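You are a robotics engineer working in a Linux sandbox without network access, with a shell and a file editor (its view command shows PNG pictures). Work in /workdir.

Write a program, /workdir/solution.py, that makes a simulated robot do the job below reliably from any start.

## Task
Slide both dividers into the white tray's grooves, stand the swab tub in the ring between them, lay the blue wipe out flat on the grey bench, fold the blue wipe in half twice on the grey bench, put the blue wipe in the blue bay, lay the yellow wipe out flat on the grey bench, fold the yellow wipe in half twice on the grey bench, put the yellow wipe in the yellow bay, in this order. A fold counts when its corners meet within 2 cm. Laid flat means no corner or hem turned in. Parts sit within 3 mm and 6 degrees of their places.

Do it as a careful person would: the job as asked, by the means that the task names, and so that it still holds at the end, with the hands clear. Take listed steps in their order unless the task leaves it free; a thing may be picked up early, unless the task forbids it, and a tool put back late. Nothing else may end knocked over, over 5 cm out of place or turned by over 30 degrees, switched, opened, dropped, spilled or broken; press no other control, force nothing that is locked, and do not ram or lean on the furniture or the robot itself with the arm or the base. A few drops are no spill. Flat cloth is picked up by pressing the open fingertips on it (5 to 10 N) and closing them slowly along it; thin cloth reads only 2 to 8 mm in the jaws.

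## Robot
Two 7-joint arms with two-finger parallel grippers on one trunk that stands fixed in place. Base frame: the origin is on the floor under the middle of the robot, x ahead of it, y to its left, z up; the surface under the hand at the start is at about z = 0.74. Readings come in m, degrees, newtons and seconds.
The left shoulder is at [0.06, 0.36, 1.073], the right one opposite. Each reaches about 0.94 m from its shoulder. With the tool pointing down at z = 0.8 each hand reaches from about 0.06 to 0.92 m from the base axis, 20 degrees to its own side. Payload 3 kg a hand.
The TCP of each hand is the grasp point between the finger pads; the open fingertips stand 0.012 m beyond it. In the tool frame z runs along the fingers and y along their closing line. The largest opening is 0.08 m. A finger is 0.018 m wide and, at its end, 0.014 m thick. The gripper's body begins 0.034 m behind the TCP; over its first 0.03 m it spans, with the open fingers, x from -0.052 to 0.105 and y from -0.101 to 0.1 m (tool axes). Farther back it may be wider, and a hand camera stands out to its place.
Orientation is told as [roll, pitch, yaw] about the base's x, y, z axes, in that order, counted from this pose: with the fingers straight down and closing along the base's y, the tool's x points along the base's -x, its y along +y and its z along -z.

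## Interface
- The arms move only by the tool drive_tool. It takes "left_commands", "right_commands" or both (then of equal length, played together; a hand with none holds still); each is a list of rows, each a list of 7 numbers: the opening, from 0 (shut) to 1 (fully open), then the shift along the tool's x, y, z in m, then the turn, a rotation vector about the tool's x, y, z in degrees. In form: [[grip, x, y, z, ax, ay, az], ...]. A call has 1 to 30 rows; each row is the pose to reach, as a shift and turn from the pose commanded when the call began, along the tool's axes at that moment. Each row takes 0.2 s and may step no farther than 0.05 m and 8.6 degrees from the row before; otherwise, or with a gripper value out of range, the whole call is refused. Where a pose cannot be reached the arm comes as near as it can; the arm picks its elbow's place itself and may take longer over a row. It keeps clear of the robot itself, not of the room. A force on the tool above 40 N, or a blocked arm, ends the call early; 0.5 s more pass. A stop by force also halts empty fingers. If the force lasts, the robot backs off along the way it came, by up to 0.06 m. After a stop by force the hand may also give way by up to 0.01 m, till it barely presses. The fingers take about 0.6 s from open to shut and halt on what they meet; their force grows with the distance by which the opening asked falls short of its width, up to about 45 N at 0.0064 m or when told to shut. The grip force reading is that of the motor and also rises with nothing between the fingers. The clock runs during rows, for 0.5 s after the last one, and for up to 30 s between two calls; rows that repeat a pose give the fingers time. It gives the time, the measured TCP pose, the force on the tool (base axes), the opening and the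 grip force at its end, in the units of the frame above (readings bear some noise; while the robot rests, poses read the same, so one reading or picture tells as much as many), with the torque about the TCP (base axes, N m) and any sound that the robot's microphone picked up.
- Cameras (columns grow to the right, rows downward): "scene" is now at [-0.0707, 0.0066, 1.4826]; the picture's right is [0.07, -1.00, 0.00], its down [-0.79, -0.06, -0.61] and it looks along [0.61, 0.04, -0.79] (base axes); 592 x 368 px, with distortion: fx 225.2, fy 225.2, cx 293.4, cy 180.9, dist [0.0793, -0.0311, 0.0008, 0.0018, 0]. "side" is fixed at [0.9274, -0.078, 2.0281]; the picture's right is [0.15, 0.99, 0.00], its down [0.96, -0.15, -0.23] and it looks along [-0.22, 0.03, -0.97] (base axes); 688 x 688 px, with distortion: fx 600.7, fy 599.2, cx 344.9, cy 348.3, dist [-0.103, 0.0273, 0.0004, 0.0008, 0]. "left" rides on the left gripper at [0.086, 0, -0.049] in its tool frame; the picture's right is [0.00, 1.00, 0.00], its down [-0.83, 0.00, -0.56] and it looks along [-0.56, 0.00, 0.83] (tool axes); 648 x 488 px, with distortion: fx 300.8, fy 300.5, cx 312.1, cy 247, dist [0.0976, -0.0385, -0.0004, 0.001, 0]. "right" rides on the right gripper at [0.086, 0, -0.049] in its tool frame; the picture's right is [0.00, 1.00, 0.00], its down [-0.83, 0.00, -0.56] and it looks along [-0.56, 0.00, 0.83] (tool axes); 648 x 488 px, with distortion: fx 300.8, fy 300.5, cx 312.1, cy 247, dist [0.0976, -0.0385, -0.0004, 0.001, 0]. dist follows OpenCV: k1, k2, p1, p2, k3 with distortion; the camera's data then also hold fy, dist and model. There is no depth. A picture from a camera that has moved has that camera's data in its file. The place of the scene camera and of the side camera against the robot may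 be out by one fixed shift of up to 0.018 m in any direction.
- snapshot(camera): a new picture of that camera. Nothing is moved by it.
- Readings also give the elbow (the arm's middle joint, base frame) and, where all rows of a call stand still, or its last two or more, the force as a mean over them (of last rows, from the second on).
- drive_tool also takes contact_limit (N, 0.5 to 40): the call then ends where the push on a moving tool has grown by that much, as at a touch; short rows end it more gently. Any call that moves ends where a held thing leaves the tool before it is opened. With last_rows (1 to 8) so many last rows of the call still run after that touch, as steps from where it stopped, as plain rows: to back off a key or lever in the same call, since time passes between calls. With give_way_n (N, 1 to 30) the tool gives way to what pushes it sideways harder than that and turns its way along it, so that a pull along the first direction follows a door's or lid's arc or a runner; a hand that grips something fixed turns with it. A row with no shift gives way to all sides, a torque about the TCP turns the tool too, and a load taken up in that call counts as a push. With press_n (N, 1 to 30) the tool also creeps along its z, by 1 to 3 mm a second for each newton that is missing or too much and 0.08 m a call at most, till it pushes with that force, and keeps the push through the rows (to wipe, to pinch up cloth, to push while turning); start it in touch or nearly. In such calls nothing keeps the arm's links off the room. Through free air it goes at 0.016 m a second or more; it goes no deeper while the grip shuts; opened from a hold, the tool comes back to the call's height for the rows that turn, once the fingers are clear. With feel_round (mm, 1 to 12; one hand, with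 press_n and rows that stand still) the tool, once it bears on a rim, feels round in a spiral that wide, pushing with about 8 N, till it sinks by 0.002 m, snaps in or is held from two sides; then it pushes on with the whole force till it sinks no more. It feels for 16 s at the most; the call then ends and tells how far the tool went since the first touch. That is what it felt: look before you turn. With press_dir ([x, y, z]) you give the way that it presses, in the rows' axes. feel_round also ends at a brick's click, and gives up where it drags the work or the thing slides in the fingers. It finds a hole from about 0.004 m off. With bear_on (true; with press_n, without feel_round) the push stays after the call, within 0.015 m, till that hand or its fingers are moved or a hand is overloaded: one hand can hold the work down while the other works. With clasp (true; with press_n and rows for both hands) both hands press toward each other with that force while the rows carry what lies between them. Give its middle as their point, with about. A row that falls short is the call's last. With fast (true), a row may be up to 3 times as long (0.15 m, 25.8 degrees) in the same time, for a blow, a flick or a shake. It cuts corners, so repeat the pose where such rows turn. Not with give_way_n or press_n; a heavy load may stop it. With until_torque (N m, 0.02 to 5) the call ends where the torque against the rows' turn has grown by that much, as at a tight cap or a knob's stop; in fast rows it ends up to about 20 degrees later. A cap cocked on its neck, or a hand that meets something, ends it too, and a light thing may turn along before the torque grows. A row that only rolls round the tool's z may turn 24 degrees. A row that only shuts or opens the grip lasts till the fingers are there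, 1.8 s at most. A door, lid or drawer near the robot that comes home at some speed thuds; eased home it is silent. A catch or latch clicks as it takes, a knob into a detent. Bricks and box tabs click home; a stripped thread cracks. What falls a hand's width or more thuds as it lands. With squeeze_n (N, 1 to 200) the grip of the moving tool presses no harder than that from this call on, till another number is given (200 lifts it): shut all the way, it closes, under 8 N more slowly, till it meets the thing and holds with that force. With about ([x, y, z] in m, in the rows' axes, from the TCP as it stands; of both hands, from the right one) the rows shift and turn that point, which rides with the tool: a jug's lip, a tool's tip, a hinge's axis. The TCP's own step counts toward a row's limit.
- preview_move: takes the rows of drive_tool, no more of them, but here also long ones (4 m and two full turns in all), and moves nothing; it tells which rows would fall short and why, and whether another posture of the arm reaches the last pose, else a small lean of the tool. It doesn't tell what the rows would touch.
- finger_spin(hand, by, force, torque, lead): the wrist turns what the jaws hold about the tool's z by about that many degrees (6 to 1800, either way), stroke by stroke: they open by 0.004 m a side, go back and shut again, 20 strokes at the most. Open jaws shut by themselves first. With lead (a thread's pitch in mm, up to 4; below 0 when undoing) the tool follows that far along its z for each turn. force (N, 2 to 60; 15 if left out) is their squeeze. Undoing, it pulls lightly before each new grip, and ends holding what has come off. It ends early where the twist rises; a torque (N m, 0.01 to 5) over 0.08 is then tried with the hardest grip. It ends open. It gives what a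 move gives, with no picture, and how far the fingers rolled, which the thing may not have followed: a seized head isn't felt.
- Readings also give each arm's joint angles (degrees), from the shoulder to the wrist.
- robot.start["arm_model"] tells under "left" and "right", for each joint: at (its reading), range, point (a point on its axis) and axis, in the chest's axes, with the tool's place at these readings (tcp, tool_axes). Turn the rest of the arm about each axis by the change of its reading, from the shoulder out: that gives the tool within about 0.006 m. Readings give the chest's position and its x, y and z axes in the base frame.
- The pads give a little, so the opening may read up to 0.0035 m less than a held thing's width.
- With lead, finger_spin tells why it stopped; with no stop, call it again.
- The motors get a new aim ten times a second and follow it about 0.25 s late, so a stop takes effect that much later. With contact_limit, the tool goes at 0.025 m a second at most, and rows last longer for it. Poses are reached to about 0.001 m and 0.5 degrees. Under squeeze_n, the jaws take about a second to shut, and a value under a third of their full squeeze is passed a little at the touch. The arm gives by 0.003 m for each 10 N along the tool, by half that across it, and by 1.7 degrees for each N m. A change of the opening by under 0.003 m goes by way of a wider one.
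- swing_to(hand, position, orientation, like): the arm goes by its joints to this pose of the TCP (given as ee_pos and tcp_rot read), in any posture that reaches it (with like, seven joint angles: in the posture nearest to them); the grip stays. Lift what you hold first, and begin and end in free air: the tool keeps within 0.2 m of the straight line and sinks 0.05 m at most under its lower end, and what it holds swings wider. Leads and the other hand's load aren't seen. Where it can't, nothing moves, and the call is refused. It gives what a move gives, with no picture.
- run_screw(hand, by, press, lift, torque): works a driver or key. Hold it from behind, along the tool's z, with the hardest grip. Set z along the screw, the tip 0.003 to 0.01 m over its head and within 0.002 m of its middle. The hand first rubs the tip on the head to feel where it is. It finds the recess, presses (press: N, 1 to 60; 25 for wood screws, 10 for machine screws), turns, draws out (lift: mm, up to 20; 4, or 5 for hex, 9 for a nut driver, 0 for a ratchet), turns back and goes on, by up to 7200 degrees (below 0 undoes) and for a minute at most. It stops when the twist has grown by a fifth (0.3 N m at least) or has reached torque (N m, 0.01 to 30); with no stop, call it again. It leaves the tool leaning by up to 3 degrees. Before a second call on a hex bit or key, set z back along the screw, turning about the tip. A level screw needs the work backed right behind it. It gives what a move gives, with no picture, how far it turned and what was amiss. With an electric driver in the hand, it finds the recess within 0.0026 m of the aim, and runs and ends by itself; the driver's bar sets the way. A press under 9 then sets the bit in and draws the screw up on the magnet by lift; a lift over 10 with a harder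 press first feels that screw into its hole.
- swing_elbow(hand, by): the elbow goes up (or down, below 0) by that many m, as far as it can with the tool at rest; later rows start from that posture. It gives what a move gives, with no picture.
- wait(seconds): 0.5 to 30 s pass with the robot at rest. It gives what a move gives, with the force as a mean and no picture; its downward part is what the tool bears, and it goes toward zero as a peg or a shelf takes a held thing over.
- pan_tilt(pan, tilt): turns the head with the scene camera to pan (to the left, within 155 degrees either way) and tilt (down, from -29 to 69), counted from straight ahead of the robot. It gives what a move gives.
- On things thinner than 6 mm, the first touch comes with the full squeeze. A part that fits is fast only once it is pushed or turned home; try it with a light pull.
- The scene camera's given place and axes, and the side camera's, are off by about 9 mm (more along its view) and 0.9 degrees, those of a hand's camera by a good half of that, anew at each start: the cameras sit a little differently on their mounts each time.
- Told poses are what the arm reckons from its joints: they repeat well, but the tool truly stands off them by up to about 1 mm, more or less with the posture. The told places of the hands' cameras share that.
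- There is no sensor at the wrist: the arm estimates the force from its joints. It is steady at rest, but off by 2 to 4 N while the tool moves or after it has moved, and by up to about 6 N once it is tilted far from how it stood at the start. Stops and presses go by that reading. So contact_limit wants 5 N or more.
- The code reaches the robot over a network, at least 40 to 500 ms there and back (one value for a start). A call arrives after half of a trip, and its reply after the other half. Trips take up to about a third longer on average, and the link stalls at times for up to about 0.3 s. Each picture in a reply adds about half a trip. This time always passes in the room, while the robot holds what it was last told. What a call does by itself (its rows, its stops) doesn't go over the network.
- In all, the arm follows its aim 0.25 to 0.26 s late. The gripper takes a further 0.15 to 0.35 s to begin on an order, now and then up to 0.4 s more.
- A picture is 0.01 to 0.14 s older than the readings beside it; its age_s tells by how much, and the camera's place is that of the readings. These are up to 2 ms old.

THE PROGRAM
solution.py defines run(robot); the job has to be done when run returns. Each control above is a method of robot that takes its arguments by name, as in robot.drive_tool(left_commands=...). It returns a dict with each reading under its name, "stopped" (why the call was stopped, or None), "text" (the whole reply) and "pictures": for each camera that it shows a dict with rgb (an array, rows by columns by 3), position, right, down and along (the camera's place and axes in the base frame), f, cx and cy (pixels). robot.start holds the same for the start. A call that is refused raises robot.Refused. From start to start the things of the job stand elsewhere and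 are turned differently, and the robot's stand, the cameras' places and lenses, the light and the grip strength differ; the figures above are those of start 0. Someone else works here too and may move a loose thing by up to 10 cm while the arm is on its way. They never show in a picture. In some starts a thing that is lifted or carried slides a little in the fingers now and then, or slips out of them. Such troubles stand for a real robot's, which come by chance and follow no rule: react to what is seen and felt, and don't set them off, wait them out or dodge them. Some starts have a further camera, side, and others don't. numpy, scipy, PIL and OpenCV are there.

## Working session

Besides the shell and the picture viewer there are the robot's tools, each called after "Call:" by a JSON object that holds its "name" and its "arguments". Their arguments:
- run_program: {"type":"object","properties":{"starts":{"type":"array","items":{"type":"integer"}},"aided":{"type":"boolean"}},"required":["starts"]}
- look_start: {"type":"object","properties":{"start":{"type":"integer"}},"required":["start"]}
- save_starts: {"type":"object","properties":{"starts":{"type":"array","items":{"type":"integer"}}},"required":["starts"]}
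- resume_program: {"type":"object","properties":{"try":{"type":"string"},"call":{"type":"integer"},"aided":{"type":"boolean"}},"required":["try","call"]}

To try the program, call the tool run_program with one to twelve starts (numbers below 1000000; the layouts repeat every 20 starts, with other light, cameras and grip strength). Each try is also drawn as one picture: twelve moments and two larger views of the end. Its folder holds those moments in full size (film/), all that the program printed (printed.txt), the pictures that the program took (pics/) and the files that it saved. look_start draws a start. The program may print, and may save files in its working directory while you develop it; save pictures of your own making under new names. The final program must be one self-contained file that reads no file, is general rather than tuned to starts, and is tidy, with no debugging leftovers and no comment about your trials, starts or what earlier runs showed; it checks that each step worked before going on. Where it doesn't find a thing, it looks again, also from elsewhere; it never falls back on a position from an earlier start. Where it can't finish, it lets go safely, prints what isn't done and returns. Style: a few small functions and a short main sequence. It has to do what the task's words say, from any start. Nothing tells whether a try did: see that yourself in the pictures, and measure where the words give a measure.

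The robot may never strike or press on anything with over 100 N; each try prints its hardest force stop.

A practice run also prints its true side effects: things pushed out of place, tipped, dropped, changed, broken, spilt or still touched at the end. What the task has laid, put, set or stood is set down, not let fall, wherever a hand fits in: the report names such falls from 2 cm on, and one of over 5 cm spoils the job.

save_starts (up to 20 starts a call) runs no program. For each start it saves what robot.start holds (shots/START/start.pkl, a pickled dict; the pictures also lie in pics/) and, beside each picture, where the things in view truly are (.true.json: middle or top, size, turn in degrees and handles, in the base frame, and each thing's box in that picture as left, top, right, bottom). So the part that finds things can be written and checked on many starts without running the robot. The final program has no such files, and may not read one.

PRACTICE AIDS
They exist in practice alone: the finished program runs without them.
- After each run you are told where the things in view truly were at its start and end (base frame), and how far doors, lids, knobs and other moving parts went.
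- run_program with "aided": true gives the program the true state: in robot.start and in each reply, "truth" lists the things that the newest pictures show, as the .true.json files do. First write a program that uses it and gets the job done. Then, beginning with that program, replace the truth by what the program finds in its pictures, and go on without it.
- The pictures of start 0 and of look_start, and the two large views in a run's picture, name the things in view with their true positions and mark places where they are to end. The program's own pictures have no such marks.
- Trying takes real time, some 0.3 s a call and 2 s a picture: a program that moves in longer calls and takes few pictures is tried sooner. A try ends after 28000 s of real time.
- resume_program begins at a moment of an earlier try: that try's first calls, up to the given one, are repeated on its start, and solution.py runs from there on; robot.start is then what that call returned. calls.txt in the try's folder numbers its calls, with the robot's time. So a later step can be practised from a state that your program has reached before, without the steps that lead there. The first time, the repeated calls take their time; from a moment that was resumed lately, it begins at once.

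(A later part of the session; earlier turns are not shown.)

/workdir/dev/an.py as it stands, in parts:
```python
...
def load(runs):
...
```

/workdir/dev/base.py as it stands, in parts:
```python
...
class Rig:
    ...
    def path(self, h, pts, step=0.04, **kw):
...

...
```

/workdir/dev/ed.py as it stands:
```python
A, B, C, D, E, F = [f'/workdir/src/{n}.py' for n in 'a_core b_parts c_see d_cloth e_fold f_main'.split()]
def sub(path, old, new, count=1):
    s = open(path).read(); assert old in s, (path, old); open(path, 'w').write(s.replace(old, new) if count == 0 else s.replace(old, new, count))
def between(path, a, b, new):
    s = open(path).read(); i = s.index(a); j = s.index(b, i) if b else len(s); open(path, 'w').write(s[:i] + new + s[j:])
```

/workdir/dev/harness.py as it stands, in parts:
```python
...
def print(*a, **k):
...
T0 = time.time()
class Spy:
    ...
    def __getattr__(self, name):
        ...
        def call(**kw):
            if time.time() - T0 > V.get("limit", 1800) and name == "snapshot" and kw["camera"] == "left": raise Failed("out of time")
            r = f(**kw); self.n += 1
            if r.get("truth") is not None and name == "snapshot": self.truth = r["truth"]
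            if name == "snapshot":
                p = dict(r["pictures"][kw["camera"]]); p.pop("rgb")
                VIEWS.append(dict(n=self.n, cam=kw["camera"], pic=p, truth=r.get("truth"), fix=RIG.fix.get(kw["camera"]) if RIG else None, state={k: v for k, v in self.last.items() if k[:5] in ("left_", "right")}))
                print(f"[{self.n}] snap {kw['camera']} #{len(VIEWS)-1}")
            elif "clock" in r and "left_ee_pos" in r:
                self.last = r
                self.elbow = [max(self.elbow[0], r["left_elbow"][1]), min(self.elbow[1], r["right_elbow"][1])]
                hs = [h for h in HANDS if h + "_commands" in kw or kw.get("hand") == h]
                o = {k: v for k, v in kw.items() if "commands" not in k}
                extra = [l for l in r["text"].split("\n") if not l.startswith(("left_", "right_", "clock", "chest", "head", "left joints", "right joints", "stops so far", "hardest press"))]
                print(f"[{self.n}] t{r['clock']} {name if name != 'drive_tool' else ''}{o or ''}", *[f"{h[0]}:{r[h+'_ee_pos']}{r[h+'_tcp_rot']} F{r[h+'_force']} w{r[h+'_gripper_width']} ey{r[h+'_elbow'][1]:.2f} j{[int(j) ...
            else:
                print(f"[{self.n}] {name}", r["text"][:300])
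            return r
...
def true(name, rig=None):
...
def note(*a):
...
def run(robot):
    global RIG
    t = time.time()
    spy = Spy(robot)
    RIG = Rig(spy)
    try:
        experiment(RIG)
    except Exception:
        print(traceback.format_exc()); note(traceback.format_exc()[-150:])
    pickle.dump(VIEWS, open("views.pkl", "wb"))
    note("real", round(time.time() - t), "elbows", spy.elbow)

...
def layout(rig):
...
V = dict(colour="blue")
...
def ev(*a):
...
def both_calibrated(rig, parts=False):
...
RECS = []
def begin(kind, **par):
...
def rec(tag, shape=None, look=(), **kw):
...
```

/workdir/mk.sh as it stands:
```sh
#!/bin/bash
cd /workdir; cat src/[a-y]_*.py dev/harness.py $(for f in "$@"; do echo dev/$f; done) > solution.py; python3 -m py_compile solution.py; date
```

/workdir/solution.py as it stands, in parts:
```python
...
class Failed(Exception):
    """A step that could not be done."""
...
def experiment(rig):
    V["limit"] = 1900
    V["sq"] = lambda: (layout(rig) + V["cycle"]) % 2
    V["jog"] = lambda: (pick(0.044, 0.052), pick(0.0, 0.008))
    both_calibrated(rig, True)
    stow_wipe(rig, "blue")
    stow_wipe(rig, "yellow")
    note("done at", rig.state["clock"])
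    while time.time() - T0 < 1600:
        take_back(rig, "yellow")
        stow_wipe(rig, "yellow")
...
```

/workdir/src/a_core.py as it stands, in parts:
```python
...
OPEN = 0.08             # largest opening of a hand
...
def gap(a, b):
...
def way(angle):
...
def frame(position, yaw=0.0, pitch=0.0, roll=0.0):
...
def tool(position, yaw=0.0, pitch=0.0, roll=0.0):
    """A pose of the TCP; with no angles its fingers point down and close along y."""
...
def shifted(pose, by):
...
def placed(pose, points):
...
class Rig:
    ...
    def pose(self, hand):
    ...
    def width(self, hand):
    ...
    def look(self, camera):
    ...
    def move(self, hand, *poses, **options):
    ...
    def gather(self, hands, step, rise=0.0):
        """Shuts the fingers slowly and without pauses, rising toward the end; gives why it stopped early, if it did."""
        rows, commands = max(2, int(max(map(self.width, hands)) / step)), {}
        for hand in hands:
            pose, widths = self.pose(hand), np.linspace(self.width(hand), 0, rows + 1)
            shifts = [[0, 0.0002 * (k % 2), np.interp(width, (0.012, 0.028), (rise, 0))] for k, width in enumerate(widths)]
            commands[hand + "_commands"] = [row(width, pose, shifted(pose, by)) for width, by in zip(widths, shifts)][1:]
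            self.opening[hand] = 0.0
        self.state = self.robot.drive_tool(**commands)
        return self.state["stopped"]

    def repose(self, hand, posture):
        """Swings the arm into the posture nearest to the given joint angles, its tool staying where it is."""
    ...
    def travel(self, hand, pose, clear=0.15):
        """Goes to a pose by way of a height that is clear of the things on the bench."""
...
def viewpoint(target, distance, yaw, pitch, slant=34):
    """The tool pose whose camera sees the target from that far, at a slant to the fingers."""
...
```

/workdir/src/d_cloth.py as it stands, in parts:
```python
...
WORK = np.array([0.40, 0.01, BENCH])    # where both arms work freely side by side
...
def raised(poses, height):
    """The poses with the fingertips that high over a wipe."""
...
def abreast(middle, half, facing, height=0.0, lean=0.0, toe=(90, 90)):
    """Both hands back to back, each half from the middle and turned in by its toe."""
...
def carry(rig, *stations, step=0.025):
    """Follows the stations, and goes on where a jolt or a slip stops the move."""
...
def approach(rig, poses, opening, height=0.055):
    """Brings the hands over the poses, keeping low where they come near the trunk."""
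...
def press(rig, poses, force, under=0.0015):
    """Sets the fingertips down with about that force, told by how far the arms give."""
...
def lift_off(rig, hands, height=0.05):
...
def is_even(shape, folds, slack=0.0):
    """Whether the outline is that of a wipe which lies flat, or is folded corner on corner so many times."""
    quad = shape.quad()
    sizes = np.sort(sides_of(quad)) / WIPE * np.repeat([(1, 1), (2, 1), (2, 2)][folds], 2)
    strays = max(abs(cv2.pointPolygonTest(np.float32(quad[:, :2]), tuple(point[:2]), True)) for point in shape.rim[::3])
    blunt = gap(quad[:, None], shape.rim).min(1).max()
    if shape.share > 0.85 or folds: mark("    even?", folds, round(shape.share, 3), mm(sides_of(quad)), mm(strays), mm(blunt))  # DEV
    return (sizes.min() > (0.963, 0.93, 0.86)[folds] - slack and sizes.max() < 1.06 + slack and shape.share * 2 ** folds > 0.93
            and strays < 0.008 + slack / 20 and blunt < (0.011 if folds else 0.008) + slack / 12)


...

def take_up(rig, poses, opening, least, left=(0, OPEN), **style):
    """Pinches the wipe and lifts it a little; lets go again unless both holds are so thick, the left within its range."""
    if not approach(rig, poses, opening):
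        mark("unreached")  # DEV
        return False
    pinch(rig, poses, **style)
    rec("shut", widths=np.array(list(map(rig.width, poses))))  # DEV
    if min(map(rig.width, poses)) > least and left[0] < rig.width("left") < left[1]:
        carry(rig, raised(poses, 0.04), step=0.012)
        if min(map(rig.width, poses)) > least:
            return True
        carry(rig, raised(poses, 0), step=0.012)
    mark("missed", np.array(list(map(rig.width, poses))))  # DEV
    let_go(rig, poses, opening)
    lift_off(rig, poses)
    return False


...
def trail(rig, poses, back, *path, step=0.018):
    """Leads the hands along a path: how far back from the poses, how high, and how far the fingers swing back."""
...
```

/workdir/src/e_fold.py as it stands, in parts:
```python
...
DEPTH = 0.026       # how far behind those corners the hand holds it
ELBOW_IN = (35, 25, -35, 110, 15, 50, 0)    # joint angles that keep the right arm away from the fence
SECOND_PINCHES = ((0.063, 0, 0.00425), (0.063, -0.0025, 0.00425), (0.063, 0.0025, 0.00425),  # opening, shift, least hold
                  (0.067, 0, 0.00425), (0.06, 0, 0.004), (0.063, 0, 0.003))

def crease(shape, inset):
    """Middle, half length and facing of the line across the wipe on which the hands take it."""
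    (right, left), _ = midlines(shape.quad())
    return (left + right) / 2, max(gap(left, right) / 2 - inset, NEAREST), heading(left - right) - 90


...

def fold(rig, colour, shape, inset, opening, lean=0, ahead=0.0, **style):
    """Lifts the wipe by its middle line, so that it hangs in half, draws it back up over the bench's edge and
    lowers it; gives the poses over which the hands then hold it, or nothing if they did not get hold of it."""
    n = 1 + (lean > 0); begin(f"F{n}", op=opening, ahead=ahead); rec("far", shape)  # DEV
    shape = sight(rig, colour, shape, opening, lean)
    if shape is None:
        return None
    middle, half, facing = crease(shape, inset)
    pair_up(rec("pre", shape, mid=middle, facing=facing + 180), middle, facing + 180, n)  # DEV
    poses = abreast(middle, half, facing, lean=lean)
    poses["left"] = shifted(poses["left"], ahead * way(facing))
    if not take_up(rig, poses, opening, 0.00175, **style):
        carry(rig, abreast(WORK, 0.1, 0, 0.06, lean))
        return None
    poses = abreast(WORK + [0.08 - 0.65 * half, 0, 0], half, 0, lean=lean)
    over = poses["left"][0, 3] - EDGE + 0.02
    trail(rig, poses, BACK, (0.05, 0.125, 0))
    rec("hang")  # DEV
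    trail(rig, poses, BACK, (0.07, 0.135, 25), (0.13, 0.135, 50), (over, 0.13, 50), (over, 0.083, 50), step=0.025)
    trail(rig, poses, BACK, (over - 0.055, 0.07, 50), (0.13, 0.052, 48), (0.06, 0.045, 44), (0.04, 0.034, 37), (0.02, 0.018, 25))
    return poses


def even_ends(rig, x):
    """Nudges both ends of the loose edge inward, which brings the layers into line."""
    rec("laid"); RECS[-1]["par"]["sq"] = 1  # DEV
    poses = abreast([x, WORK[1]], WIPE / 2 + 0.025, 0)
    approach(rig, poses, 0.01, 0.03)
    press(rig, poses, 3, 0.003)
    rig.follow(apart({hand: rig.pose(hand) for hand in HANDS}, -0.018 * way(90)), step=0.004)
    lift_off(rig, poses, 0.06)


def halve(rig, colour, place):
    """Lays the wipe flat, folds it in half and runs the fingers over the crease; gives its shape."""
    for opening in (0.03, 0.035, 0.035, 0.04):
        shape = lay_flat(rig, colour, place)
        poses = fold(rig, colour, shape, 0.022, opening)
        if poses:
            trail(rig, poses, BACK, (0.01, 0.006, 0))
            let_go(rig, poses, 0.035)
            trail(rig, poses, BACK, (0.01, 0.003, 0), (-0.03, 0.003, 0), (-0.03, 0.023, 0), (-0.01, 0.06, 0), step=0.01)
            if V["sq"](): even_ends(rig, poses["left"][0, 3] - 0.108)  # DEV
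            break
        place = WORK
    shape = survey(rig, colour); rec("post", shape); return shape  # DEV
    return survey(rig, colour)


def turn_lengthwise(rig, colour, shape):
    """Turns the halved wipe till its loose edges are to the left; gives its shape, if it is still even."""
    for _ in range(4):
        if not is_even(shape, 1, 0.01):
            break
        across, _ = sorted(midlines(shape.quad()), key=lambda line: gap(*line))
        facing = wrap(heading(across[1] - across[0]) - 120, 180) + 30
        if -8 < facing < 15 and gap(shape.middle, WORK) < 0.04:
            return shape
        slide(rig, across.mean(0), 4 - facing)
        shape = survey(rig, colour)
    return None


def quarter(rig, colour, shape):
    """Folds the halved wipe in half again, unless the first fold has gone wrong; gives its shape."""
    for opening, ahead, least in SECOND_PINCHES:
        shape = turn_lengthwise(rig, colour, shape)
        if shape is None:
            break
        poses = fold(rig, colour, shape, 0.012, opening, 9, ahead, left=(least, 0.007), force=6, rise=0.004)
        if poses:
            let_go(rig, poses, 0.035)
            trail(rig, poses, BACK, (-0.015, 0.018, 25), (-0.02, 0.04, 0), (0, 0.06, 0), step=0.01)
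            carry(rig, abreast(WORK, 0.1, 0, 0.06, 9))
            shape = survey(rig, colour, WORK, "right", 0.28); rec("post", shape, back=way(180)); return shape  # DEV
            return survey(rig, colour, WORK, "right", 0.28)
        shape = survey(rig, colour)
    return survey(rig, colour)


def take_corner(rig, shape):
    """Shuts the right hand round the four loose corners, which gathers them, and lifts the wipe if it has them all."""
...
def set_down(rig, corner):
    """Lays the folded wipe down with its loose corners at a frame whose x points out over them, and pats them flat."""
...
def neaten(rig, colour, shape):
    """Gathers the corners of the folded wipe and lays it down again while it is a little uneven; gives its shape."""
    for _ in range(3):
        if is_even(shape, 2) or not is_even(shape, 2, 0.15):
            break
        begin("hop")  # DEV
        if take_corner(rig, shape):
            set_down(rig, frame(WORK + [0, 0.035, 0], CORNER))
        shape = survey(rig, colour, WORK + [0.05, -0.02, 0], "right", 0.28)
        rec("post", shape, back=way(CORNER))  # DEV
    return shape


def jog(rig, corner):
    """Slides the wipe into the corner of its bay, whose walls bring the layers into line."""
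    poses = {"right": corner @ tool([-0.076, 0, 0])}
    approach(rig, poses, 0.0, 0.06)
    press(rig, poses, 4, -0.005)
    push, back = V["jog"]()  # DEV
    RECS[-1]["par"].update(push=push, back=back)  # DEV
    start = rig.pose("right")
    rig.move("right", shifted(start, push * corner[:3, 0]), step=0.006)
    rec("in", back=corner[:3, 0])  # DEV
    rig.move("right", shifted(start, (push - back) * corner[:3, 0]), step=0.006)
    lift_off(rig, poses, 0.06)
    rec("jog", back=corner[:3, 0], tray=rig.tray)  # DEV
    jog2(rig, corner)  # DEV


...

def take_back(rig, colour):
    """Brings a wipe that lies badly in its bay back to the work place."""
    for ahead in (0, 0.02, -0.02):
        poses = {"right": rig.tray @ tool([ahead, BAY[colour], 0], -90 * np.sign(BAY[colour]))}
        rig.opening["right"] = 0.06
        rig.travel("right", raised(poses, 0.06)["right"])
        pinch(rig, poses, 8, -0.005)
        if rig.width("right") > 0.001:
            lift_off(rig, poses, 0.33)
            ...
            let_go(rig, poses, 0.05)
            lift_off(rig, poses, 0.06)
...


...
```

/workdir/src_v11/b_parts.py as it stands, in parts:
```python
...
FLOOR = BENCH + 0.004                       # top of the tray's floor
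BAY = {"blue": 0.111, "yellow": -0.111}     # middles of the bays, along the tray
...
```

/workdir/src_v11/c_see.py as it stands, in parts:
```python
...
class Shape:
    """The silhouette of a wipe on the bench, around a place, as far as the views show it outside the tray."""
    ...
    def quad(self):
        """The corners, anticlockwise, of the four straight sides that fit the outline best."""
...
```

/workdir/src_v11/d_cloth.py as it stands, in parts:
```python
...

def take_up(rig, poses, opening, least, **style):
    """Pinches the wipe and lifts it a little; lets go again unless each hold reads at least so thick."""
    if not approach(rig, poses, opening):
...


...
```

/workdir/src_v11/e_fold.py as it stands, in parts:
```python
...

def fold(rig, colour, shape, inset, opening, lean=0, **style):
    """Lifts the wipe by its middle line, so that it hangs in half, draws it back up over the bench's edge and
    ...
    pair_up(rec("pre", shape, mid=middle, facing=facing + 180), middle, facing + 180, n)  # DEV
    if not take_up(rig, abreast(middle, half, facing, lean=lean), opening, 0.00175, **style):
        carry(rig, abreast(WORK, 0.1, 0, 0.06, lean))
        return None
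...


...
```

```bash
cd /workdir/dev; PYTHONPATH=. python3 - <<'E'
from ed import *
sub(A,'(0.012, 0.028)','(0.017, 0.029)')
sub(D,'''def take_up(rig, poses, opening, least, left=(0, OPEN), **style):
    """Pinches the wipe and lifts it a little; lets go again unless both holds are so thick, the left within its range."""''','''def take_up(rig, poses, opening, least, **style):
    """Pinches the wipe and lifts it a little; lets go again unless each hold reads at least so thick."""''')
sub(D,' and left[0] < rig.width("left") < left[1]:',':')
sub(D,'''    return (sizes.min() > (0.963, 0.93, 0.86)[folds] - slack and sizes.max() < 1.06 + slack and shape.share * 2 ** folds > 0.93
            and strays < 0.008 + slack / 20 and blunt < (0.011 if folds else 0.008) + slack / 12)''','''    return (sizes.min() > (0.963, 0.93, 0.86)[folds] - slack and sizes.max() < 1.068 + slack and shape.share * 2 ** folds > 0.93
            and strays < 0.008 + slack / 20 and blunt < (0.008, 0.011, 0.0068)[folds] + slack / 12)''')
between(E,'SECOND_PINCHES =','\n\ndef crease','')
between(E,'def even_ends(','def halve(','')
sub(E,'''            if V["sq"](): even_ends(rig, poses["left"][0, 3] - 0.108)  # DEV
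''','')
sub(E,'lean=0, ahead=0.0, **style','lean=0, **style')
sub(E,'op=opening, ahead=ahead)','op=opening)')
sub(E,'''    poses = abreast(middle, half, facing, lean=lean)
    poses["left"] = shifted(poses["left"], ahead * way(facing))
    if not take_up(rig, poses, opening, 0.00175, **style):
''','''    if not take_up(rig, abreast(middle, half, facing, lean=lean), opening, 0.00175, **style):
''')
sub(E,'(0.01, 0.003, 0), (-0.03, 0.003, 0), (-0.03, 0.023, 0), (-0.01, 0.06, 0), step=0.01)','(-0.019, 0.006, 0), *[(-0.019, 0.002, 0)] * 2, (-0.019, 0.06, 0), step=0.01)')
sub(E,'for opening, ahead, least in SECOND_PINCHES:','for _ in range(3):')
sub(E,'0.012, opening, 9, ahead, left=(least, 0.007), force=6, rise=0.004)','0.012, 0.07, 9, force=6, rise=0.007)')
sub(E,'if not is_even(shape, 1, 0.01):','if not is_even(shape, 1, 0.02):')
sub(E,'''    for _ in range(3):
        if is_even(shape, 2) or not is_even(shape, 2, 0.15):''','''    for slack in (0.16, 0.05):
        if is_even(shape, 2) or not is_even(shape, 2, slack):''')
between(E,'def jog(','def take_back(','''def jog(rig, shape, corner):
    """Slides the wipe a little into the corner of its bay, whose walls bring the layers into line."""
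    walls = rig.tray[:3, :2].T * [[1], [np.sign(corner[:3, 0] @ rig.tray[:3, 1])]]
    reach = ((shape.rim[gap(shape.rim, corner[:3, 3]) < 0.045] - rig.tray[:3, 3]) @ walls.T).max(0)
    poses = {"right": corner @ tool([-0.076, 0, 0])}
    approach(rig, poses, 0.0, 0.06)
    press(rig, poses, 4, -0.005)
    start = rig.pose("right")  # DEV
    for over in (0, 4, 8, 12, 16):  # DEV
        rig.move("right", shifted(start, (BAY_WALLS - reach + over / 1000) @ walls), step=0.006)  # DEV
        rec(f"o{over}", tray=rig.tray)  # DEV
    rig.move("right", shifted(start, (BAY_WALLS - reach - 0.014) @ walls), step=0.006); lift_off(rig, poses, 0.04); rec("out")  # DEV
    trail(rig, poses, corner[:3, 0], *((a, 0.004 + h, 0) for a in (0.036, 0.05, 0.062) for h in (0.034, 0.012, 0.002, 0.002, 0.034)), step=0.022); rec("pat")  # DEV
    lift_off(rig, poses, 0.06)


def put_in_bay(rig, colour):
    """Takes the held wipe high over the tray's parts and lays it in its bay; tells whether it lies well there."""
    side, middle = np.sign(BAY[colour]), placed(rig.tray, [0, BAY[colour], 0])
    corner = rig.tray @ frame([0.062, side * 0.169, 0], side * 45)
    carry(rig, raised({"right": rig.pose("right")}, 0.2), raised({"right": rig.tray @ tool([0, 0.15, 0])}, 0.25))
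    rig.repose("right", ELBOW_IN)
    carry(rig, raised({"right": corner @ tool([-0.07, 0, 0])}, 0.25))
    if rig.width("right") < 0.001:
        return False
    set_down(rig, corner)
    rig.travel("right", viewpoint(middle, 0.28, 0, 18, 20))
    shape = Shape([rig.look("right")], colour, middle, z=FLOOR + 0.003, reach=0.13)
    rec("post", shape, back=corner[:3, 0])  # DEV
    blunt = gap(max(shape.quad(), key=corner[:3, 0].dot), shape.rim).min()
    good = is_even(shape, 2, 0.18) and shape.share < 0.282 and blunt < 0.009
    RECS[-1]["good"] = good  # DEV
    if is_even(shape, 2, 0.3):
        jog(rig, shape, corner)
    return good


''')
sub(E,'ELBOW_IN =','BAY_WALLS = np.array([0.085, 0.19])         # the far and the outer wall of a bay, from the middle of the tray\nELBOW_IN =')
E
cat > x_all.py <<'E'

def once(rig, colour, place):
    V["colour"] = colour; V["cycle"] = V.get("cycle", -1) + 1; ev("CYCLE")
    shape = quarter(rig, colour, halve(rig, colour, place))
    if shape.share > 0.35: return False
    begin("bay"); RECS[-1]["even"] = is_even(shape, 2)
    if not take_corner(rig, shape): return False
    put_in_bay(rig, colour)
    return True
def experiment(rig):
    V["limit"] = 1750
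    k = layout(rig) % 6
    both_calibrated(rig, k < 2)
    for colour in (("blue",), ("yellow",))[k] if k < 2 else ("yellow", "blue"):
        place = np.array(true(colour + " wipe")[0]["centre"])
        if V.get("cycle") is not None: rig.travel("right", tool([0.56, -0.36, 0.93]))
        while not once(rig, colour, place): place = WORK
    while True:
        rig.travel("right", viewpoint(placed(rig.tray, [0, BAY[colour], 0]), 0.28, 0, 18, 20))
        take_back(rig, colour)
        while not once(rig, colour, WORK): pass
E
cd ..; ./mk.sh x_all.py; sed -n 1,14p src/e_fold.py
```

```text
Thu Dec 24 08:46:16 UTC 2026


# ---------------------------------------------------------------- folding and stowing a wipe

BACK = way(180)
CORNER = 135        # heading of the loose corners of a wipe that has been folded twice
DEPTH = 0.026       # how far behind those corners the hand holds it
BAY_WALLS = np.array([0.085, 0.19])         # the far and the outer wall of a bay, from the middle of the tray
ELBOW_IN = (35, 25, -35, 110, 15, 50, 0)    # joint angles that keep the right arm away from the fence


def crease(shape, inset):
    """Middle, half length and facing of the line across the wipe on which the hands take it."""
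    (right, left), _ = midlines(shape.quad())
```

```bash
cd /workdir/dev; PYTHONPATH=. python3 - <<'E'
from ed import *
sub('harness.py','''            r = f(**kw); self.n += 1
''','''            if time.time() - T0 > V.get("limit", 1800) + 150: raise Failed("out of time")
            r = f(**kw); self.n += 1
''')
sub('harness.py','note(traceback.format_exc()[-150:])','note(traceback.format_exc().split("\\n")[-2][-150:])')
sub('x_all.py','V["limit"] = 1750','V["limit"] = 1900')
E
cd ..; ./mk.sh x_all.py; python3 - <<'E'
import sys; sys.path.insert(0,'/workdir')
import solution as s, numpy as np, types, pickle
R=pickle.load(open('/workdir/runs/072_start191/recs.pkl','rb')); r=R[-1]
rig=types.SimpleNamespace(tray=r['jog']['tray']); corner=rig.tray@s.frame([0.062,0.169,0],45)
rim=np.c_[r['post']['rim'],np.full(len(r['post']['rim']),.747)]
walls = rig.tray[:3, :2].T * [[1], [np.sign(corner[:3, 0] @ rig.tray[:3, 1])]]
reach = ((rim[s.gap(rim, corner[:3, 3]) < 0.045] - rig.tray[:3, 3]) @ walls.T).max(0)
print(rig.tray, reach,(s.BAY_WALLS-reach)@walls, s.gap(max(r['post']['quad'], key=corner[:3, 0].dot), rim).min())
E
```

```text
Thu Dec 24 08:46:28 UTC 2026
[[ 1.     -0.0055  0.      0.6422]
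 [ 0.0055  1.      0.     -0.2988]
 [-0.     -0.      1.      0.7416]
 [ 0.      0.      0.      1.    ]] [0.0781 0.1756] [ 0.0068  0.0144 -0.    ] 0.002838349324878955
```

Call:
{"name": "run_program", "arguments": {"starts": [152,153,154,155,156,157,158,159,140,141,145,149], "aided": true}}

```text
start 152: the program ran to its end; ended at 624 s after 325 calls; force stops 2, the hardest at 40 N; side effects: none; picture: runs/073_start152/film.png
truly, at the start (base frame, m): red divider middle [0.8, -0.335, 0.774], turned -89.0 degrees; red divider middle [0.844, -0.334, 0.774], turned -89.0 degrees; swab tub middle [0.89, -0.102, 0.785], turned 155.0 degrees; blue wipe middle [0.629, 0.415, 0.758], its own corners [[0.563, 0.418, 0.741], [0.585, 0.337, 0.741], [0.665, 0.319, 0.741], [0.689, 0.509, 0.746]], 36% lying open; grey bench top [0.62, 0.052, 0.74], turned -90.0 degrees; blue bay top [0.64, -0.187, 0.744], turned 180.0 degrees; yellow wipe middle [0.722, 0.076, 0.755], its own corners [[0.782, 0.025, 0.744], [0.783, 0.16, 0.756], [0.674, 0.155, 0.741], [0.692, -0.044, 0.745]], 39% lying open; yellow bay top [0.64, -0.409, 0.744], turned 180.0 degrees; white tray middle [0.64, -0.298, 0.762], turned 180.0 degrees; black slotted rest middle [0.822, -0.335, 0.75], turned -89.0 degrees
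truly, at the end (base frame, m): red divider middle [0.8, -0.335, 0.774], turned -89.0 degrees; red divider middle [0.844, -0.334, 0.774], turned -89.0 degrees; swab tub middle [0.89, -0.102, 0.785], turned 155.0 degrees; blue wipe middle [0.381, 0.007, 0.754], its own corners [[0.307, -0.041, 0.741], [0.398, -0.047, 0.741], [0.404, -0.056, 0.743], [0.424, -0.035, 0.741]], 19% lying open; grey bench top [0.62, 0.052, 0.74], turned -90.0 degrees; blue bay top [0.64, -0.187, 0.744], turned -180.0 degrees; yellow wipe middle [0.648, -0.414, 0.748], its own corners [[0.702, -0.473, 0.754], [0.71, -0.467, 0.749], [0.71, -0.468, 0.748], [0.707, -0.471, 0.745]], 27% lying open; yellow bay top [0.64, -0.409, 0.744], turned -180.0 degrees; white tray middle [0.64, -0.298, 0.762], turned -180.0 degrees; black slotted rest middle [0.822, -0.335, 0.75], turned -89.0 degrees
<run_path>.Failed: out of time
real 1951 elbows [0.428, -0.3659]

start 153: the program ran to its end; ended at 729 s after 376 calls; force stops 0; side effects: none; picture: runs/073_start153/film.png
truly, at the start (base frame, m): red divider middle [0.806, -0.373, 0.774], turned -117.0 degrees; red divider middle [0.845, -0.394, 0.774], turned -117.0 degrees; swab tub middle [0.716, -0.089, 0.785], turned -150.0 degrees; blue wipe middle [0.717, 0.312, 0.758], its own corners [[0.645, 0.371, 0.744], [0.645, 0.277, 0.741], [0.7, 0.226, 0.743], [0.807, 0.375, 0.746]], 34% lying open; grey bench top [0.62, 0.002, 0.74], turned -90.0 degrees; blue bay top [0.64, -0.237, 0.744], turned 180.0 degrees; yellow wipe middle [0.721, 0.026, 0.756], its own corners [[0.733, -0.03, 0.741], [0.812, 0.035, 0.773], [0.68, 0.143, 0.741], [0.634, -0.059, 0.742]], 40% lying open; yellow bay top [0.64, -0.459, 0.744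], turned 180.0 degrees; white tray middle [0.64, -0.348, 0.762], turned 180.0 degrees; black slotted rest middle [0.825, -0.383, 0.75], turned -117.0 degrees
truly, at the end (base frame, m): red divider middle [0.642, -0.376, 0.772], turned 180.0 degrees; red divider middle [0.642, -0.318, 0.772], turned 180.0 degrees; swab tub middle [0.641, -0.346, 0.789], turned 98.0 degrees; blue wipe middle [0.356, 0.008, 0.749], its own corners [[0.309, 0.084, 0.744], [0.301, 0.041, 0.742], [0.282, 0.026, 0.751], [0.309, -0.004, 0.751]], 26% lying open; grey bench top [0.62, 0.002, 0.74], turned -90.0 degrees; blue bay top [0.641, -0.236, 0.744], turned 180.0 degrees; yellow wipe middle [0.721, 0.026, 0.756], its own corners [[0.733, -0.03, 0.741], [0.812, 0.035, 0.773], [0.68, 0.143, 0.741], [0.634, -0.059, 0.742]], 40% lying open; yellow bay top [0.641, -0.458, 0.744], turned 180.0 degrees; white tray middle [0.641, -0.347, 0.762], turned 180.0 degrees; black slotted rest middle [0.825, -0.383, 0.75], turned -117.0 degrees
<run_path>.Failed: out of time
real 1998 elbows [0.4131, -0.378]

start 154: the program ran to its end; ended at 637 s after 336 calls; force stops 2, the hardest at 42 N; side effects: none; picture: runs/073_start154/film.png
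truly, at the start (base frame, m): red divider middle [0.842, -0.238, 0.774], turned -85.0 degrees; red divider middle [0.886, -0.234, 0.774], turned -85.0 degrees; swab tub middle [0.733, -0.033, 0.785], turned 53.0 degrees; blue wipe middle [0.656, 0.395, 0.759], its own corners [[0.615, 0.438, 0.741], [0.584, 0.361, 0.741], [0.618, 0.308, 0.742], [0.753, 0.426, 0.746]], 33% lying open; grey bench top [0.62, 0.052, 0.74], turned -90.0 degrees; blue bay top [0.64, -0.187, 0.744], turned 180.0 degrees; yellow wipe middle [0.76, 0.085, 0.755], its own corners [[0.804, 0.049, 0.741], [0.815, 0.171, 0.746], [0.677, 0.15, 0.741], [0.748, -0.018, 0.755]], 38% lying open; yellow bay top [0.64, -0.409, 0.744], turned 180.0 degrees; white tray middle [0.64, -0.298, 0.762], turned 180.0 degrees
truly, at the end (base frame, m): red divider middle [0.842, -0.238, 0.774], turned -85.0 degrees; red divider middle [0.886, -0.234, 0.774], turned -85.0 degrees; swab tub middle [0.698, -0.057, 0.761], turned 66.0 degrees; blue wipe middle [0.356, 0.028, 0.752], its own corners [[0.317, -0.054, 0.743], [0.392, -0.041, 0.744], [0.432, 0.045, 0.741], [0.433, 0.074, 0.743]], 26% lying open; grey bench top [0.62, 0.052, 0.74], turned -90.0 degrees; blue bay top [0.64, -0.187, 0.744], turned 180.0 degrees; yellow wipe middle [0.647, -0.41, 0.748], its own corners [[0.695, -0.473, 0.754], [0.704, -0.467, 0.751], [0.703, -0.469, 0.749], [0.701, -0.471, 0.745]], 26% lying open; yellow bay top [0.64, -0.409, 0.744], turned 180.0 degrees; white tray middle [0.64, -0.298, 0.762], turned 180.0 degrees; black slotted rest middle [0.864, -0.236, 0.75], turned -85.0 degrees
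<run_path>.Failed: out of time
real 1993 elbows [0.412, -0.3811]

start 155: the program ran to its end; ended at 741 s after 349 calls; force stops 2, the hardest at 45 N; side effects: none; picture: runs/073_start155/film.png
truly, at the start (base frame, m): red divider middle [0.836, -0.243, 0.774], turned -87.0 degrees; red divider middle [0.88, -0.24, 0.774], turned -87.0 degrees; swab tub middle [0.742, -0.016, 0.785], turned -27.0 degrees; blue wipe middle [0.704, 0.385, 0.758], its own corners [[0.626, 0.411, 0.741], [0.629, 0.341, 0.741], [0.719, 0.281, 0.748], [0.771, 0.466, 0.745]], 34% lying open; grey bench top [0.62, 0.052, 0.74], turned -90.0 degrees; blue bay top [0.64, -0.187, 0.744], turned 180.0 degrees; yellow wipe middle [0.727, 0.099, 0.754], its own corners [[0.78, 0.037, 0.744], [0.81, 0.172, 0.762], [0.651, 0.188, 0.741], [0.68, -0.018, 0.749]], 47% lying open; yellow bay top [0.64, -0.409, 0.744], turned 180.0 degrees; white tray middle [0.64, -0.298, 0.762], turned 180.0 degrees; black slotted rest middle [0.858, -0.242, 0.75], turned -87.0 degrees
truly, at the end (base frame, m): red divider middle [0.836, -0.243, 0.774], turned -87.0 degrees; red divider middle [0.88, -0.24, 0.774], turned -87.0 degrees; swab tub middle [0.617, -0.08, 0.76], turned -96.0 degrees; blue wipe middle [0.372, 0.009, 0.751], its own corners [[0.303, -0.037, 0.752], [0.311, -0.037, 0.741], [0.321, -0.06, 0.744], [0.407, -0.024, 0.749]], 23% lying open; grey bench top [0.62, 0.052, 0.74], turned -90.0 degrees; blue bay top [0.64, -0.187, 0.744], turned 180.0 degrees; yellow wipe middle [0.644, -0.415, 0.748], its own corners [[0.697, -0.479, 0.748], [0.711, -0.469, 0.745], [0.69, -0.481, 0.746], [0.689, -0.481, 0.745]], 27% lying open; yellow bay top [0.64, -0.409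, 0.744], turned 180.0 degrees; white tray middle [0.64, -0.298, 0.762], turned 180.0 degrees; black slotted rest middle [0.858, -0.242, 0.75], turned -87.0 degrees
<run_path>.Failed: out of time
real 2027 elbows [0.411, -0.3642]

start 156: the program ran to its end; ended at 610 s after 336 calls; force stops 0; side effects: none; picture: runs/073_start156/film.png
truly, at the start (base frame, m): red divider middle [0.797, -0.301, 0.774], turned -90.0 degrees; red divider middle [0.841, -0.301, 0.774], turned -90.0 degrees; swab tub middle [0.855, -0.047, 0.785], turned -7.0 degrees; blue wipe middle [0.686, 0.396, 0.759], its own corners [[0.643, 0.464, 0.741], [0.614, 0.391, 0.741], [0.625, 0.317, 0.741], [0.797, 0.415, 0.744]], 33% lying open; grey bench top [0.62, 0.052, 0.74], turned -90.0 degrees; blue bay top [0.64, -0.187, 0.744], turned 180.0 degrees; yellow wipe middle [0.732, 0.106, 0.754], its own corners [[0.76, 0.086, 0.741], [0.786, 0.18, 0.743], [0.654, 0.189, 0.741], [0.687, -0.016, 0.743]], 40% lying open; yellow bay top [0.64, -0.409, 0.744], turned 180.0 degrees; white tray middle [0.64, -0.298, 0.762], turned 180.0 degrees; black slotted rest middle [0.819, -0.301, 0.75], turned -90.0 degrees
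truly, at the end (base frame, m): red divider middle [0.64, -0.327, 0.772], turned -180.0 degrees; red divider middle [0.639, -0.269, 0.772], turned 180.0 degrees; swab tub middle [0.64, -0.297, 0.789], turned -118.0 degrees; blue wipe middle [0.686, 0.396, 0.759], its own corners [[0.643, 0.464, 0.741], [0.614, 0.391, 0.741], [0.625, 0.317, 0.741], [0.797, 0.415, 0.744]], 33% lying open; grey bench top [0.62, 0.052, 0.74], turned -90.0 degrees; blue bay top [0.639, -0.187, 0.744], turned -180.0 degrees; yellow wipe middle [0.39, 0.01, 0.742], its own corners [[0.266, -0.112, 0.741], [0.51, -0.109, 0.745], [0.514, 0.131, 0.741], [0.272, 0.111, 0.751]], 99% lying open; yellow bay top [0.64, -0.409, 0.744], turned -180.0 degrees; white tray middle [0.64, -0.298, 0.762], turned -180.0 degrees; black slotted rest middle [0.818, -0.301, 0.75], turned -90.0 degrees
<run_path>.Failed: out of time
real 1940 elbows [0.4201, -0.3689]

start 157: the program ran to its end; ended at 687 s after 363 calls; force stops 0; side effects: none; picture: runs/073_start157/film.png
truly, at the start (base frame, m): red divider middle [0.856, -0.325, 0.774], turned -53.0 degrees; red divider middle [0.891, -0.299, 0.774], turned -53.0 degrees; swab tub middle [0.793, -0.125, 0.785], turned 86.0 degrees; blue wipe middle [0.652, 0.39, 0.758], its own corners [[0.584, 0.457, 0.741], [0.569, 0.367, 0.741], [0.661, 0.302, 0.743], [0.733, 0.456, 0.745]], 33% lying open; grey bench top [0.62, 0.052, 0.74], turned -90.0 degrees; blue bay top [0.64, -0.187, 0.744], turned 180.0 degrees; yellow wipe middle [0.72, 0.12, 0.757], its own corners [[0.754, 0.069, 0.743], [0.795, 0.185, 0.758], [0.707, 0.203, 0.741], [0.666, 0.018, 0.744]], 37% lying open; yellow bay top [0.64, -0.409, 0.744], turned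 180.0 degrees; white tray middle [0.64, -0.298, 0.762], turned 180.0 degrees
truly, at the end (base frame, m): red divider middle [0.641, -0.327, 0.772], turned 180.0 degrees; red divider middle [0.64, -0.268, 0.772], turned -180.0 degrees; swab tub middle [0.641, -0.298, 0.789], turned -22.0 degrees; blue wipe middle [0.652, 0.39, 0.758], its own corners [[0.584, 0.457, 0.741], [0.569, 0.367, 0.741], [0.661, 0.302, 0.743], [0.733, 0.456, 0.745]], 33% lying open; grey bench top [0.62, 0.052, 0.74], turned -90.0 degrees; blue bay top [0.641, -0.187, 0.744], turned -180.0 degrees; yellow wipe middle [0.352, 0.041, 0.747], its own corners [[0.425, -0.032, 0.743], [0.368, -0.035, 0.743], [0.432, 0.125, 0.753], [0.401, 0.113, 0.751]], 40% lying open; yellow bay top [0.641, -0.409, 0.744], turned -180.0 degrees; white tray middle [0.641, -0.298, 0.762], turned -180.0 degrees; black slotted rest middle [0.873, -0.312, 0.75], turned -53.0 degrees
<run_path>.Failed: out of time
real 1952 elbows [0.413, -0.3911]

start 158: the program ran to its end; ended at 589 s after 320 calls; force stops 2, the hardest at 40 N; side effects: none; picture: runs/073_start158/film.png
truly, at the start (base frame, m): red divider middle [0.795, -0.219, 0.774], turned -106.0 degrees; red divider middle [0.838, -0.232, 0.774], turned -106.0 degrees; swab tub middle [0.768, -0.033, 0.785], turned 166.0 degrees; blue wipe middle [0.593, 0.392, 0.759], its own corners [[0.52, 0.401, 0.741], [0.545, 0.333, 0.741], [0.597, 0.306, 0.741], [0.656, 0.477, 0.746]], 32% lying open; grey bench top [0.62, 0.052, 0.74], turned -90.0 degrees; blue bay top [0.64, -0.187, 0.744], turned 180.0 degrees; yellow wipe middle [0.724, 0.104, 0.756], its own corners [[0.761, 0.054, 0.742], [0.811, 0.145, 0.77], [0.66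, 0.213, 0.741], [0.656, 0.001, 0.744]], 41% lying open; yellow bay top [0.64, -0.409, 0.744], turned 180.0 degrees; white tray middle [0.64, -0.298, 0.762], turned 180.0 degrees; black slotted rest middle [0.816, -0.225, 0.75], turned -106.0 degrees
truly, at the end (base frame, m): red divider middle [0.795, -0.219, 0.774], turned -106.0 degrees; red divider middle [0.838, -0.232, 0.774], turned -106.0 degrees; swab tub middle [0.768, -0.033, 0.785], turned 166.0 degrees; blue wipe middle [0.358, 0.007, 0.753], its own corners [[0.3, -0.048, 0.744], [0.352, -0.05, 0.741], [0.357, -0.05, 0.743], [0.38, -0.039, 0.741]], 18% lying open; grey bench top [0.62, 0.052, 0.74], turned -90.0 degrees; blue bay top [0.64, -0.187, 0.744], turned 180.0 degrees; yellow wipe middle [0.639, -0.414, 0.749], its own corners [[0.695, -0.459, 0.756], [0.701, -0.458, 0.752], [0.71, -0.468, 0.752], [0.707, -0.47, 0.745]], 27% lying open; yellow bay top [0.64, -0.409, 0.744], turned 180.0 degrees; white tray middle [0.64, -0.298, 0.762], turned 180.0 degrees; black slotted rest middle [0.816, -0.225, 0.75], turned -106.0 degrees
<run_path>.Failed: out of time
real 1988 elbows [0.4189, -0.3651]

start 159: the program ran to its end; ended at 683 s after 355 calls; force stops 0; side effects: wipe blue is still touched; picture: runs/073_start159/film.png
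truly, at the start (base frame, m): red divider middle [0.856, -0.302, 0.774], turned -94.0 degrees; red divider middle [0.9, -0.304, 0.774], turned -94.0 degrees; swab tub middle [0.778, -0.076, 0.785], turned 59.0 degrees; blue wipe middle [0.726, 0.387, 0.759], its own corners [[0.653, 0.433, 0.741], [0.658, 0.363, 0.742], [0.727, 0.284, 0.741], [0.804, 0.454, 0.745]], 32% lying open; grey bench top [0.62, 0.052, 0.74], turned -90.0 degrees; blue bay top [0.64, -0.187, 0.744], turned 180.0 degrees; yellow wipe middle [0.739, 0.124, 0.756], its own corners [[0.76, 0.081, 0.742], [0.793, 0.202, 0.741], [0.725, 0.229, 0.741], [0.666, 0.033, 0.743]], 37% lying open; yellow bay top [0.64, -0.409, 0.744], turned 180.0 degrees; white tray middle [0.64, -0.298, 0.762], turned 180.0 degrees
truly, at the end (base frame, m): red divider middle [0.856, -0.302, 0.774], turned -94.0 degrees; red divider middle [0.9, -0.304, 0.774], turned -94.0 degrees; swab tub middle [0.778, -0.076, 0.785], turned 59.0 degrees; blue wipe middle [0.638, -0.182, 1.06], its own corners [[0.67, -0.132, 1.04], [0.665, -0.143, 1.026], [0.664, -0.143, 1.023], [0.68, -0.156, 1.044]], 13% lying open; grey bench top [0.62, 0.052, 0.74], turned -90.0 degrees; blue bay top [0.64, -0.187, 0.744], turned 180.0 degrees; yellow wipe middle [0.645, -0.417, 0.748], its own corners [[0.702, -0.471, 0.757], [0.707, -0.468, 0.753], [0.706, -0.473, 0.751], [0.703, -0.477, 0.745]], 26% lying open; yellow bay top [0.64, -0.409, 0.744], turned 180.0 degrees; white tray middle [0.64, -0.298, 0.762], turned 180.0 degrees; black slotted rest middle [0.878, -0.303, 0.75], turned -94.0 degrees
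<run_path>.Failed: out of time
real 2052 elbows [0.415, -0.3612]

start 140: the program ran to its end; ended at 587 s after 296 calls; force stops 0; side effects: none; picture: runs/073_start140/film.png
truly, at the start (base frame, m): red divider middle [0.792, -0.352, 0.774], turned -83.0 degrees; red divider middle [0.836, -0.346, 0.774], turned -83.0 degrees; swab tub middle [0.794, -0.056, 0.785], turned -125.0 degrees; blue wipe middle [0.674, 0.419, 0.758], its own corners [[0.61, 0.477, 0.741], [0.615, 0.39, 0.741], [0.664, 0.314, 0.741], [0.759, 0.481, 0.745]], 32% lying open; grey bench top [0.62, 0.052, 0.74], turned -90.0 degrees; blue bay top [0.64, -0.187, 0.744], turned 180.0 degrees; yellow wipe middle [0.702, 0.123, 0.755], its own corners [[0.743, 0.062, 0.741], [0.78, 0.173, 0.764], [0.65, 0.233, 0.741], [0.632, 0.016, 0.745]], 43% lying open; yellow bay top [0.64, -0.409, 0.744], turned 180.0 degrees; white tray middle [0.64, -0.298, 0.762], turned 180.0 degrees; black slotted rest middle [0.814, -0.349, 0.75], turned -83.0 degrees
truly, at the end (base frame, m): red divider middle [0.641, -0.327, 0.772], turned 180.0 degrees; red divider middle [0.641, -0.269, 0.772], turned 180.0 degrees; swab tub middle [0.641, -0.297, 0.789], turned 122.0 degrees; blue wipe middle [0.332, 0.014, 0.749], its own corners [[0.335, -0.045, 0.745], [0.336, -0.03, 0.742], [0.343, -0.026, 0.742], [0.327, -0.037, 0.741]], 19% lying open; grey bench top [0.62, 0.052, 0.74], turned -90.0 degrees; blue bay top [0.641, -0.187, 0.744], turned 180.0 degrees; yellow wipe middle [0.702, 0.123, 0.755], its own corners [[0.743, 0.062, 0.741], [0.78, 0.173, 0.764], [0.65, 0.233, 0.741], [0.632, 0.016, 0.745]], 43% lying open; yellow bay top [0.641, -0.409, 0.744], turned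 180.0 degrees; white tray middle [0.641, -0.298, 0.762], turned 180.0 degrees; black slotted rest middle [0.814, -0.349, 0.75], turned -83.0 degrees
<run_path>.Failed: out of time
real 1956 elbows [0.4131, -0.382]

start 141: the program ran to its end; ended at 582 s after 297 calls; force stops 0; side effects: none; picture: runs/073_start141/film.png
truly, at the start (base frame, m): red divider middle [0.843, -0.231, 0.774], turned -113.0 degrees; red divider middle [0.883, -0.248, 0.774], turned -113.0 degrees; swab tub middle [0.779, -0.055, 0.785], turned -73.0 degrees; blue wipe middle [0.677, 0.401, 0.758], its own corners [[0.597, 0.415, 0.741], [0.633, 0.354, 0.741], [0.696, 0.306, 0.741], [0.733, 0.494, 0.746]], 33% lying open; grey bench top [0.62, 0.052, 0.74], turned -90.0 degrees; blue bay top [0.64, -0.187, 0.744], turned 180.0 degrees; yellow wipe middle [0.753, 0.086, 0.755], its own corners [[0.783, 0.037, 0.743], [0.818, 0.166, 0.741], [0.717, 0.175, 0.741], [0.715, -0.03, 0.746]], 39% lying open; yellow bay top [0.64, -0.409, 0.744], turned 180.0 degrees; white tray middle [0.64, -0.298, 0.762], turned 180.0 degrees
truly, at the end (base frame, m): red divider middle [0.639, -0.329, 0.772], turned 180.0 degrees; red divider middle [0.639, -0.27, 0.772], turned 180.0 degrees; swab tub middle [0.639, -0.298, 0.789], turned 174.0 degrees; blue wipe middle [0.353, 0.008, 0.749], its own corners [[0.437, 0.012, 0.741], [0.37, -0.049, 0.741], [0.376, -0.056, 0.742], [0.406, -0.034, 0.745]], 20% lying open; grey bench top [0.62, 0.052, 0.74], turned -90.0 degrees; blue bay top [0.639, -0.188, 0.744], turned 180.0 degrees; yellow wipe middle [0.753, 0.086, 0.755], its own corners [[0.783, 0.037, 0.743], [0.818, 0.166, 0.741], [0.717, 0.175, 0.741], [0.715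, -0.03, 0.746]], 39% lying open; yellow bay top [0.639, -0.41, 0.744], turned 180.0 degrees; white tray middle [0.639, -0.299, 0.762], turned 180.0 degrees; black slotted rest middle [0.863, -0.239, 0.75], turned -113.0 degrees
<run_path>.Failed: out of time
real 2014 elbows [0.4121, -0.3851]

start 145: the program ran to its end; ended at 658 s after 317 calls; force stops 0; side effects: none; picture: runs/073_start145/film.png
truly, at the start (base frame, m): red divider middle [0.778, -0.306, 0.774], turned -83.0 degrees; red divider middle [0.821, -0.3, 0.774], turned -83.0 degrees; swab tub middle [0.869, -0.039, 0.785], turned -48.0 degrees; blue wipe middle [0.634, 0.424, 0.758], its own corners [[0.59, 0.472, 0.741], [0.557, 0.397, 0.741], [0.609, 0.329, 0.741], [0.739, 0.453, 0.745]], 35% lying open; grey bench top [0.62, 0.052, 0.74], turned -90.0 degrees; blue bay top [0.64, -0.187, 0.744], turned 180.0 degrees; yellow wipe middle [0.716, 0.098, 0.755], its own corners [[0.749, 0.073, 0.745], [0.762, 0.186, 0.769], [0.677, 0.193, 0.741], [0.667, -0.021, 0.743]], 40% lying open; yellow bay top [0.64, -0.409, 0.744], turned 180.0 degrees; white tray middle [0.64, -0.298, 0.762], turned 180.0 degrees; black slotted rest middle [0.799, -0.303, 0.75], turned -83.0 degrees
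truly, at the end (base frame, m): red divider middle [0.64, -0.328, 0.772], turned 180.0 degrees; red divider middle [0.64, -0.27, 0.772], turned 180.0 degrees; swab tub middle [0.64, -0.298, 0.789], turned -159.0 degrees; blue wipe middle [0.395, 0.03, 0.748], its own corners [[0.318, -0.086, 0.743], [0.332, 0.081, 0.767], [0.511, 0.119, 0.744], [0.487, -0.034, 0.741]], 48% lying open; grey bench top [0.62, 0.052, 0.74], turned -90.0 degrees; blue bay top [0.64, -0.188, 0.744], turned 180.0 degrees; yellow wipe middle [0.716, 0.098, 0.755], its own corners [[0.749, 0.073, 0.745], [0.762, 0.186, 0.769], [0.677, 0.193, 0.741], [0.667, -0.021, 0.743]], 40% lying open; yellow bay top [0.64, -0.41, 0.744], turned 180.0 degrees; white tray middle [0.64, -0.299, 0.762], turned 180.0 degrees; black slotted rest middle [0.799, -0.303, 0.75], turned -83.0 degrees
<run_path>.Failed: out of time
real 2029 elbows [0.413, -0.382]

start 149: the program ran to its end; ended at 652 s after 315 calls; force stops 0; side effects: none; picture: runs/073_start149/film.png
truly, at the start (base frame, m): red divider middle [0.812, -0.229, 0.774], turned -108.0 degrees; red divider middle [0.854, -0.242, 0.774], turned -108.0 degrees; swab tub middle [0.752, -0.049, 0.785], turned 128.0 degrees; blue wipe middle [0.724, 0.392, 0.759], its own corners [[0.656, 0.408, 0.741], [0.681, 0.324, 0.741], [0.761, 0.298, 0.741], [0.77, 0.486, 0.745]], 33% lying open; grey bench top [0.62, 0.052, 0.74], turned -90.0 degrees; blue bay top [0.64, -0.187, 0.744], turned 180.0 degrees; yellow wipe middle [0.74, 0.113, 0.754], its own corners [[0.76, 0.07, 0.744], [0.802, 0.183, 0.76], [0.705, 0.212, 0.741], [0.695, 0.004, 0.747]], 38% lying open; yellow bay top [0.64, -0.409, 0.744], turned 180.0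 degrees; white tray middle [0.64, -0.298, 0.762], turned 180.0 degrees; black slotted rest middle [0.833, -0.235, 0.75], turned -108.0 degrees
truly, at the end (base frame, m): red divider middle [0.641, -0.327, 0.772], turned -180.0 degrees; red divider middle [0.64, -0.269, 0.772], turned 180.0 degrees; swab tub middle [0.64, -0.298, 0.789], turned 13.0 degrees; blue wipe middle [0.724, 0.392, 0.759], its own corners [[0.656, 0.408, 0.741], [0.681, 0.324, 0.741], [0.761, 0.298, 0.741], [0.77, 0.486, 0.745]], 33% lying open; grey bench top [0.62, 0.052, 0.74], turned -90.0 degrees; blue bay top [0.64, -0.187, 0.744], turned -180.0 degrees; yellow wipe middle [0.396, 0.015, 0.742], its own corners [[0.278, 0.141, 0.741], [0.495, 0.106, 0.763], [0.515, -0.112, 0.741], [0.271, -0.1, 0.741]], 96% lying open; yellow bay top [0.64, -0.409, 0.744], turned -180.0 degrees; white tray middle [0.64, -0.298, 0.762], turned -180.0 degrees; black slotted rest middle [0.833, -0.235, 0.75], turned -108.0 degrees
<run_path>.Failed: out of time
real 1954 elbows [0.411, -0.3691]
```

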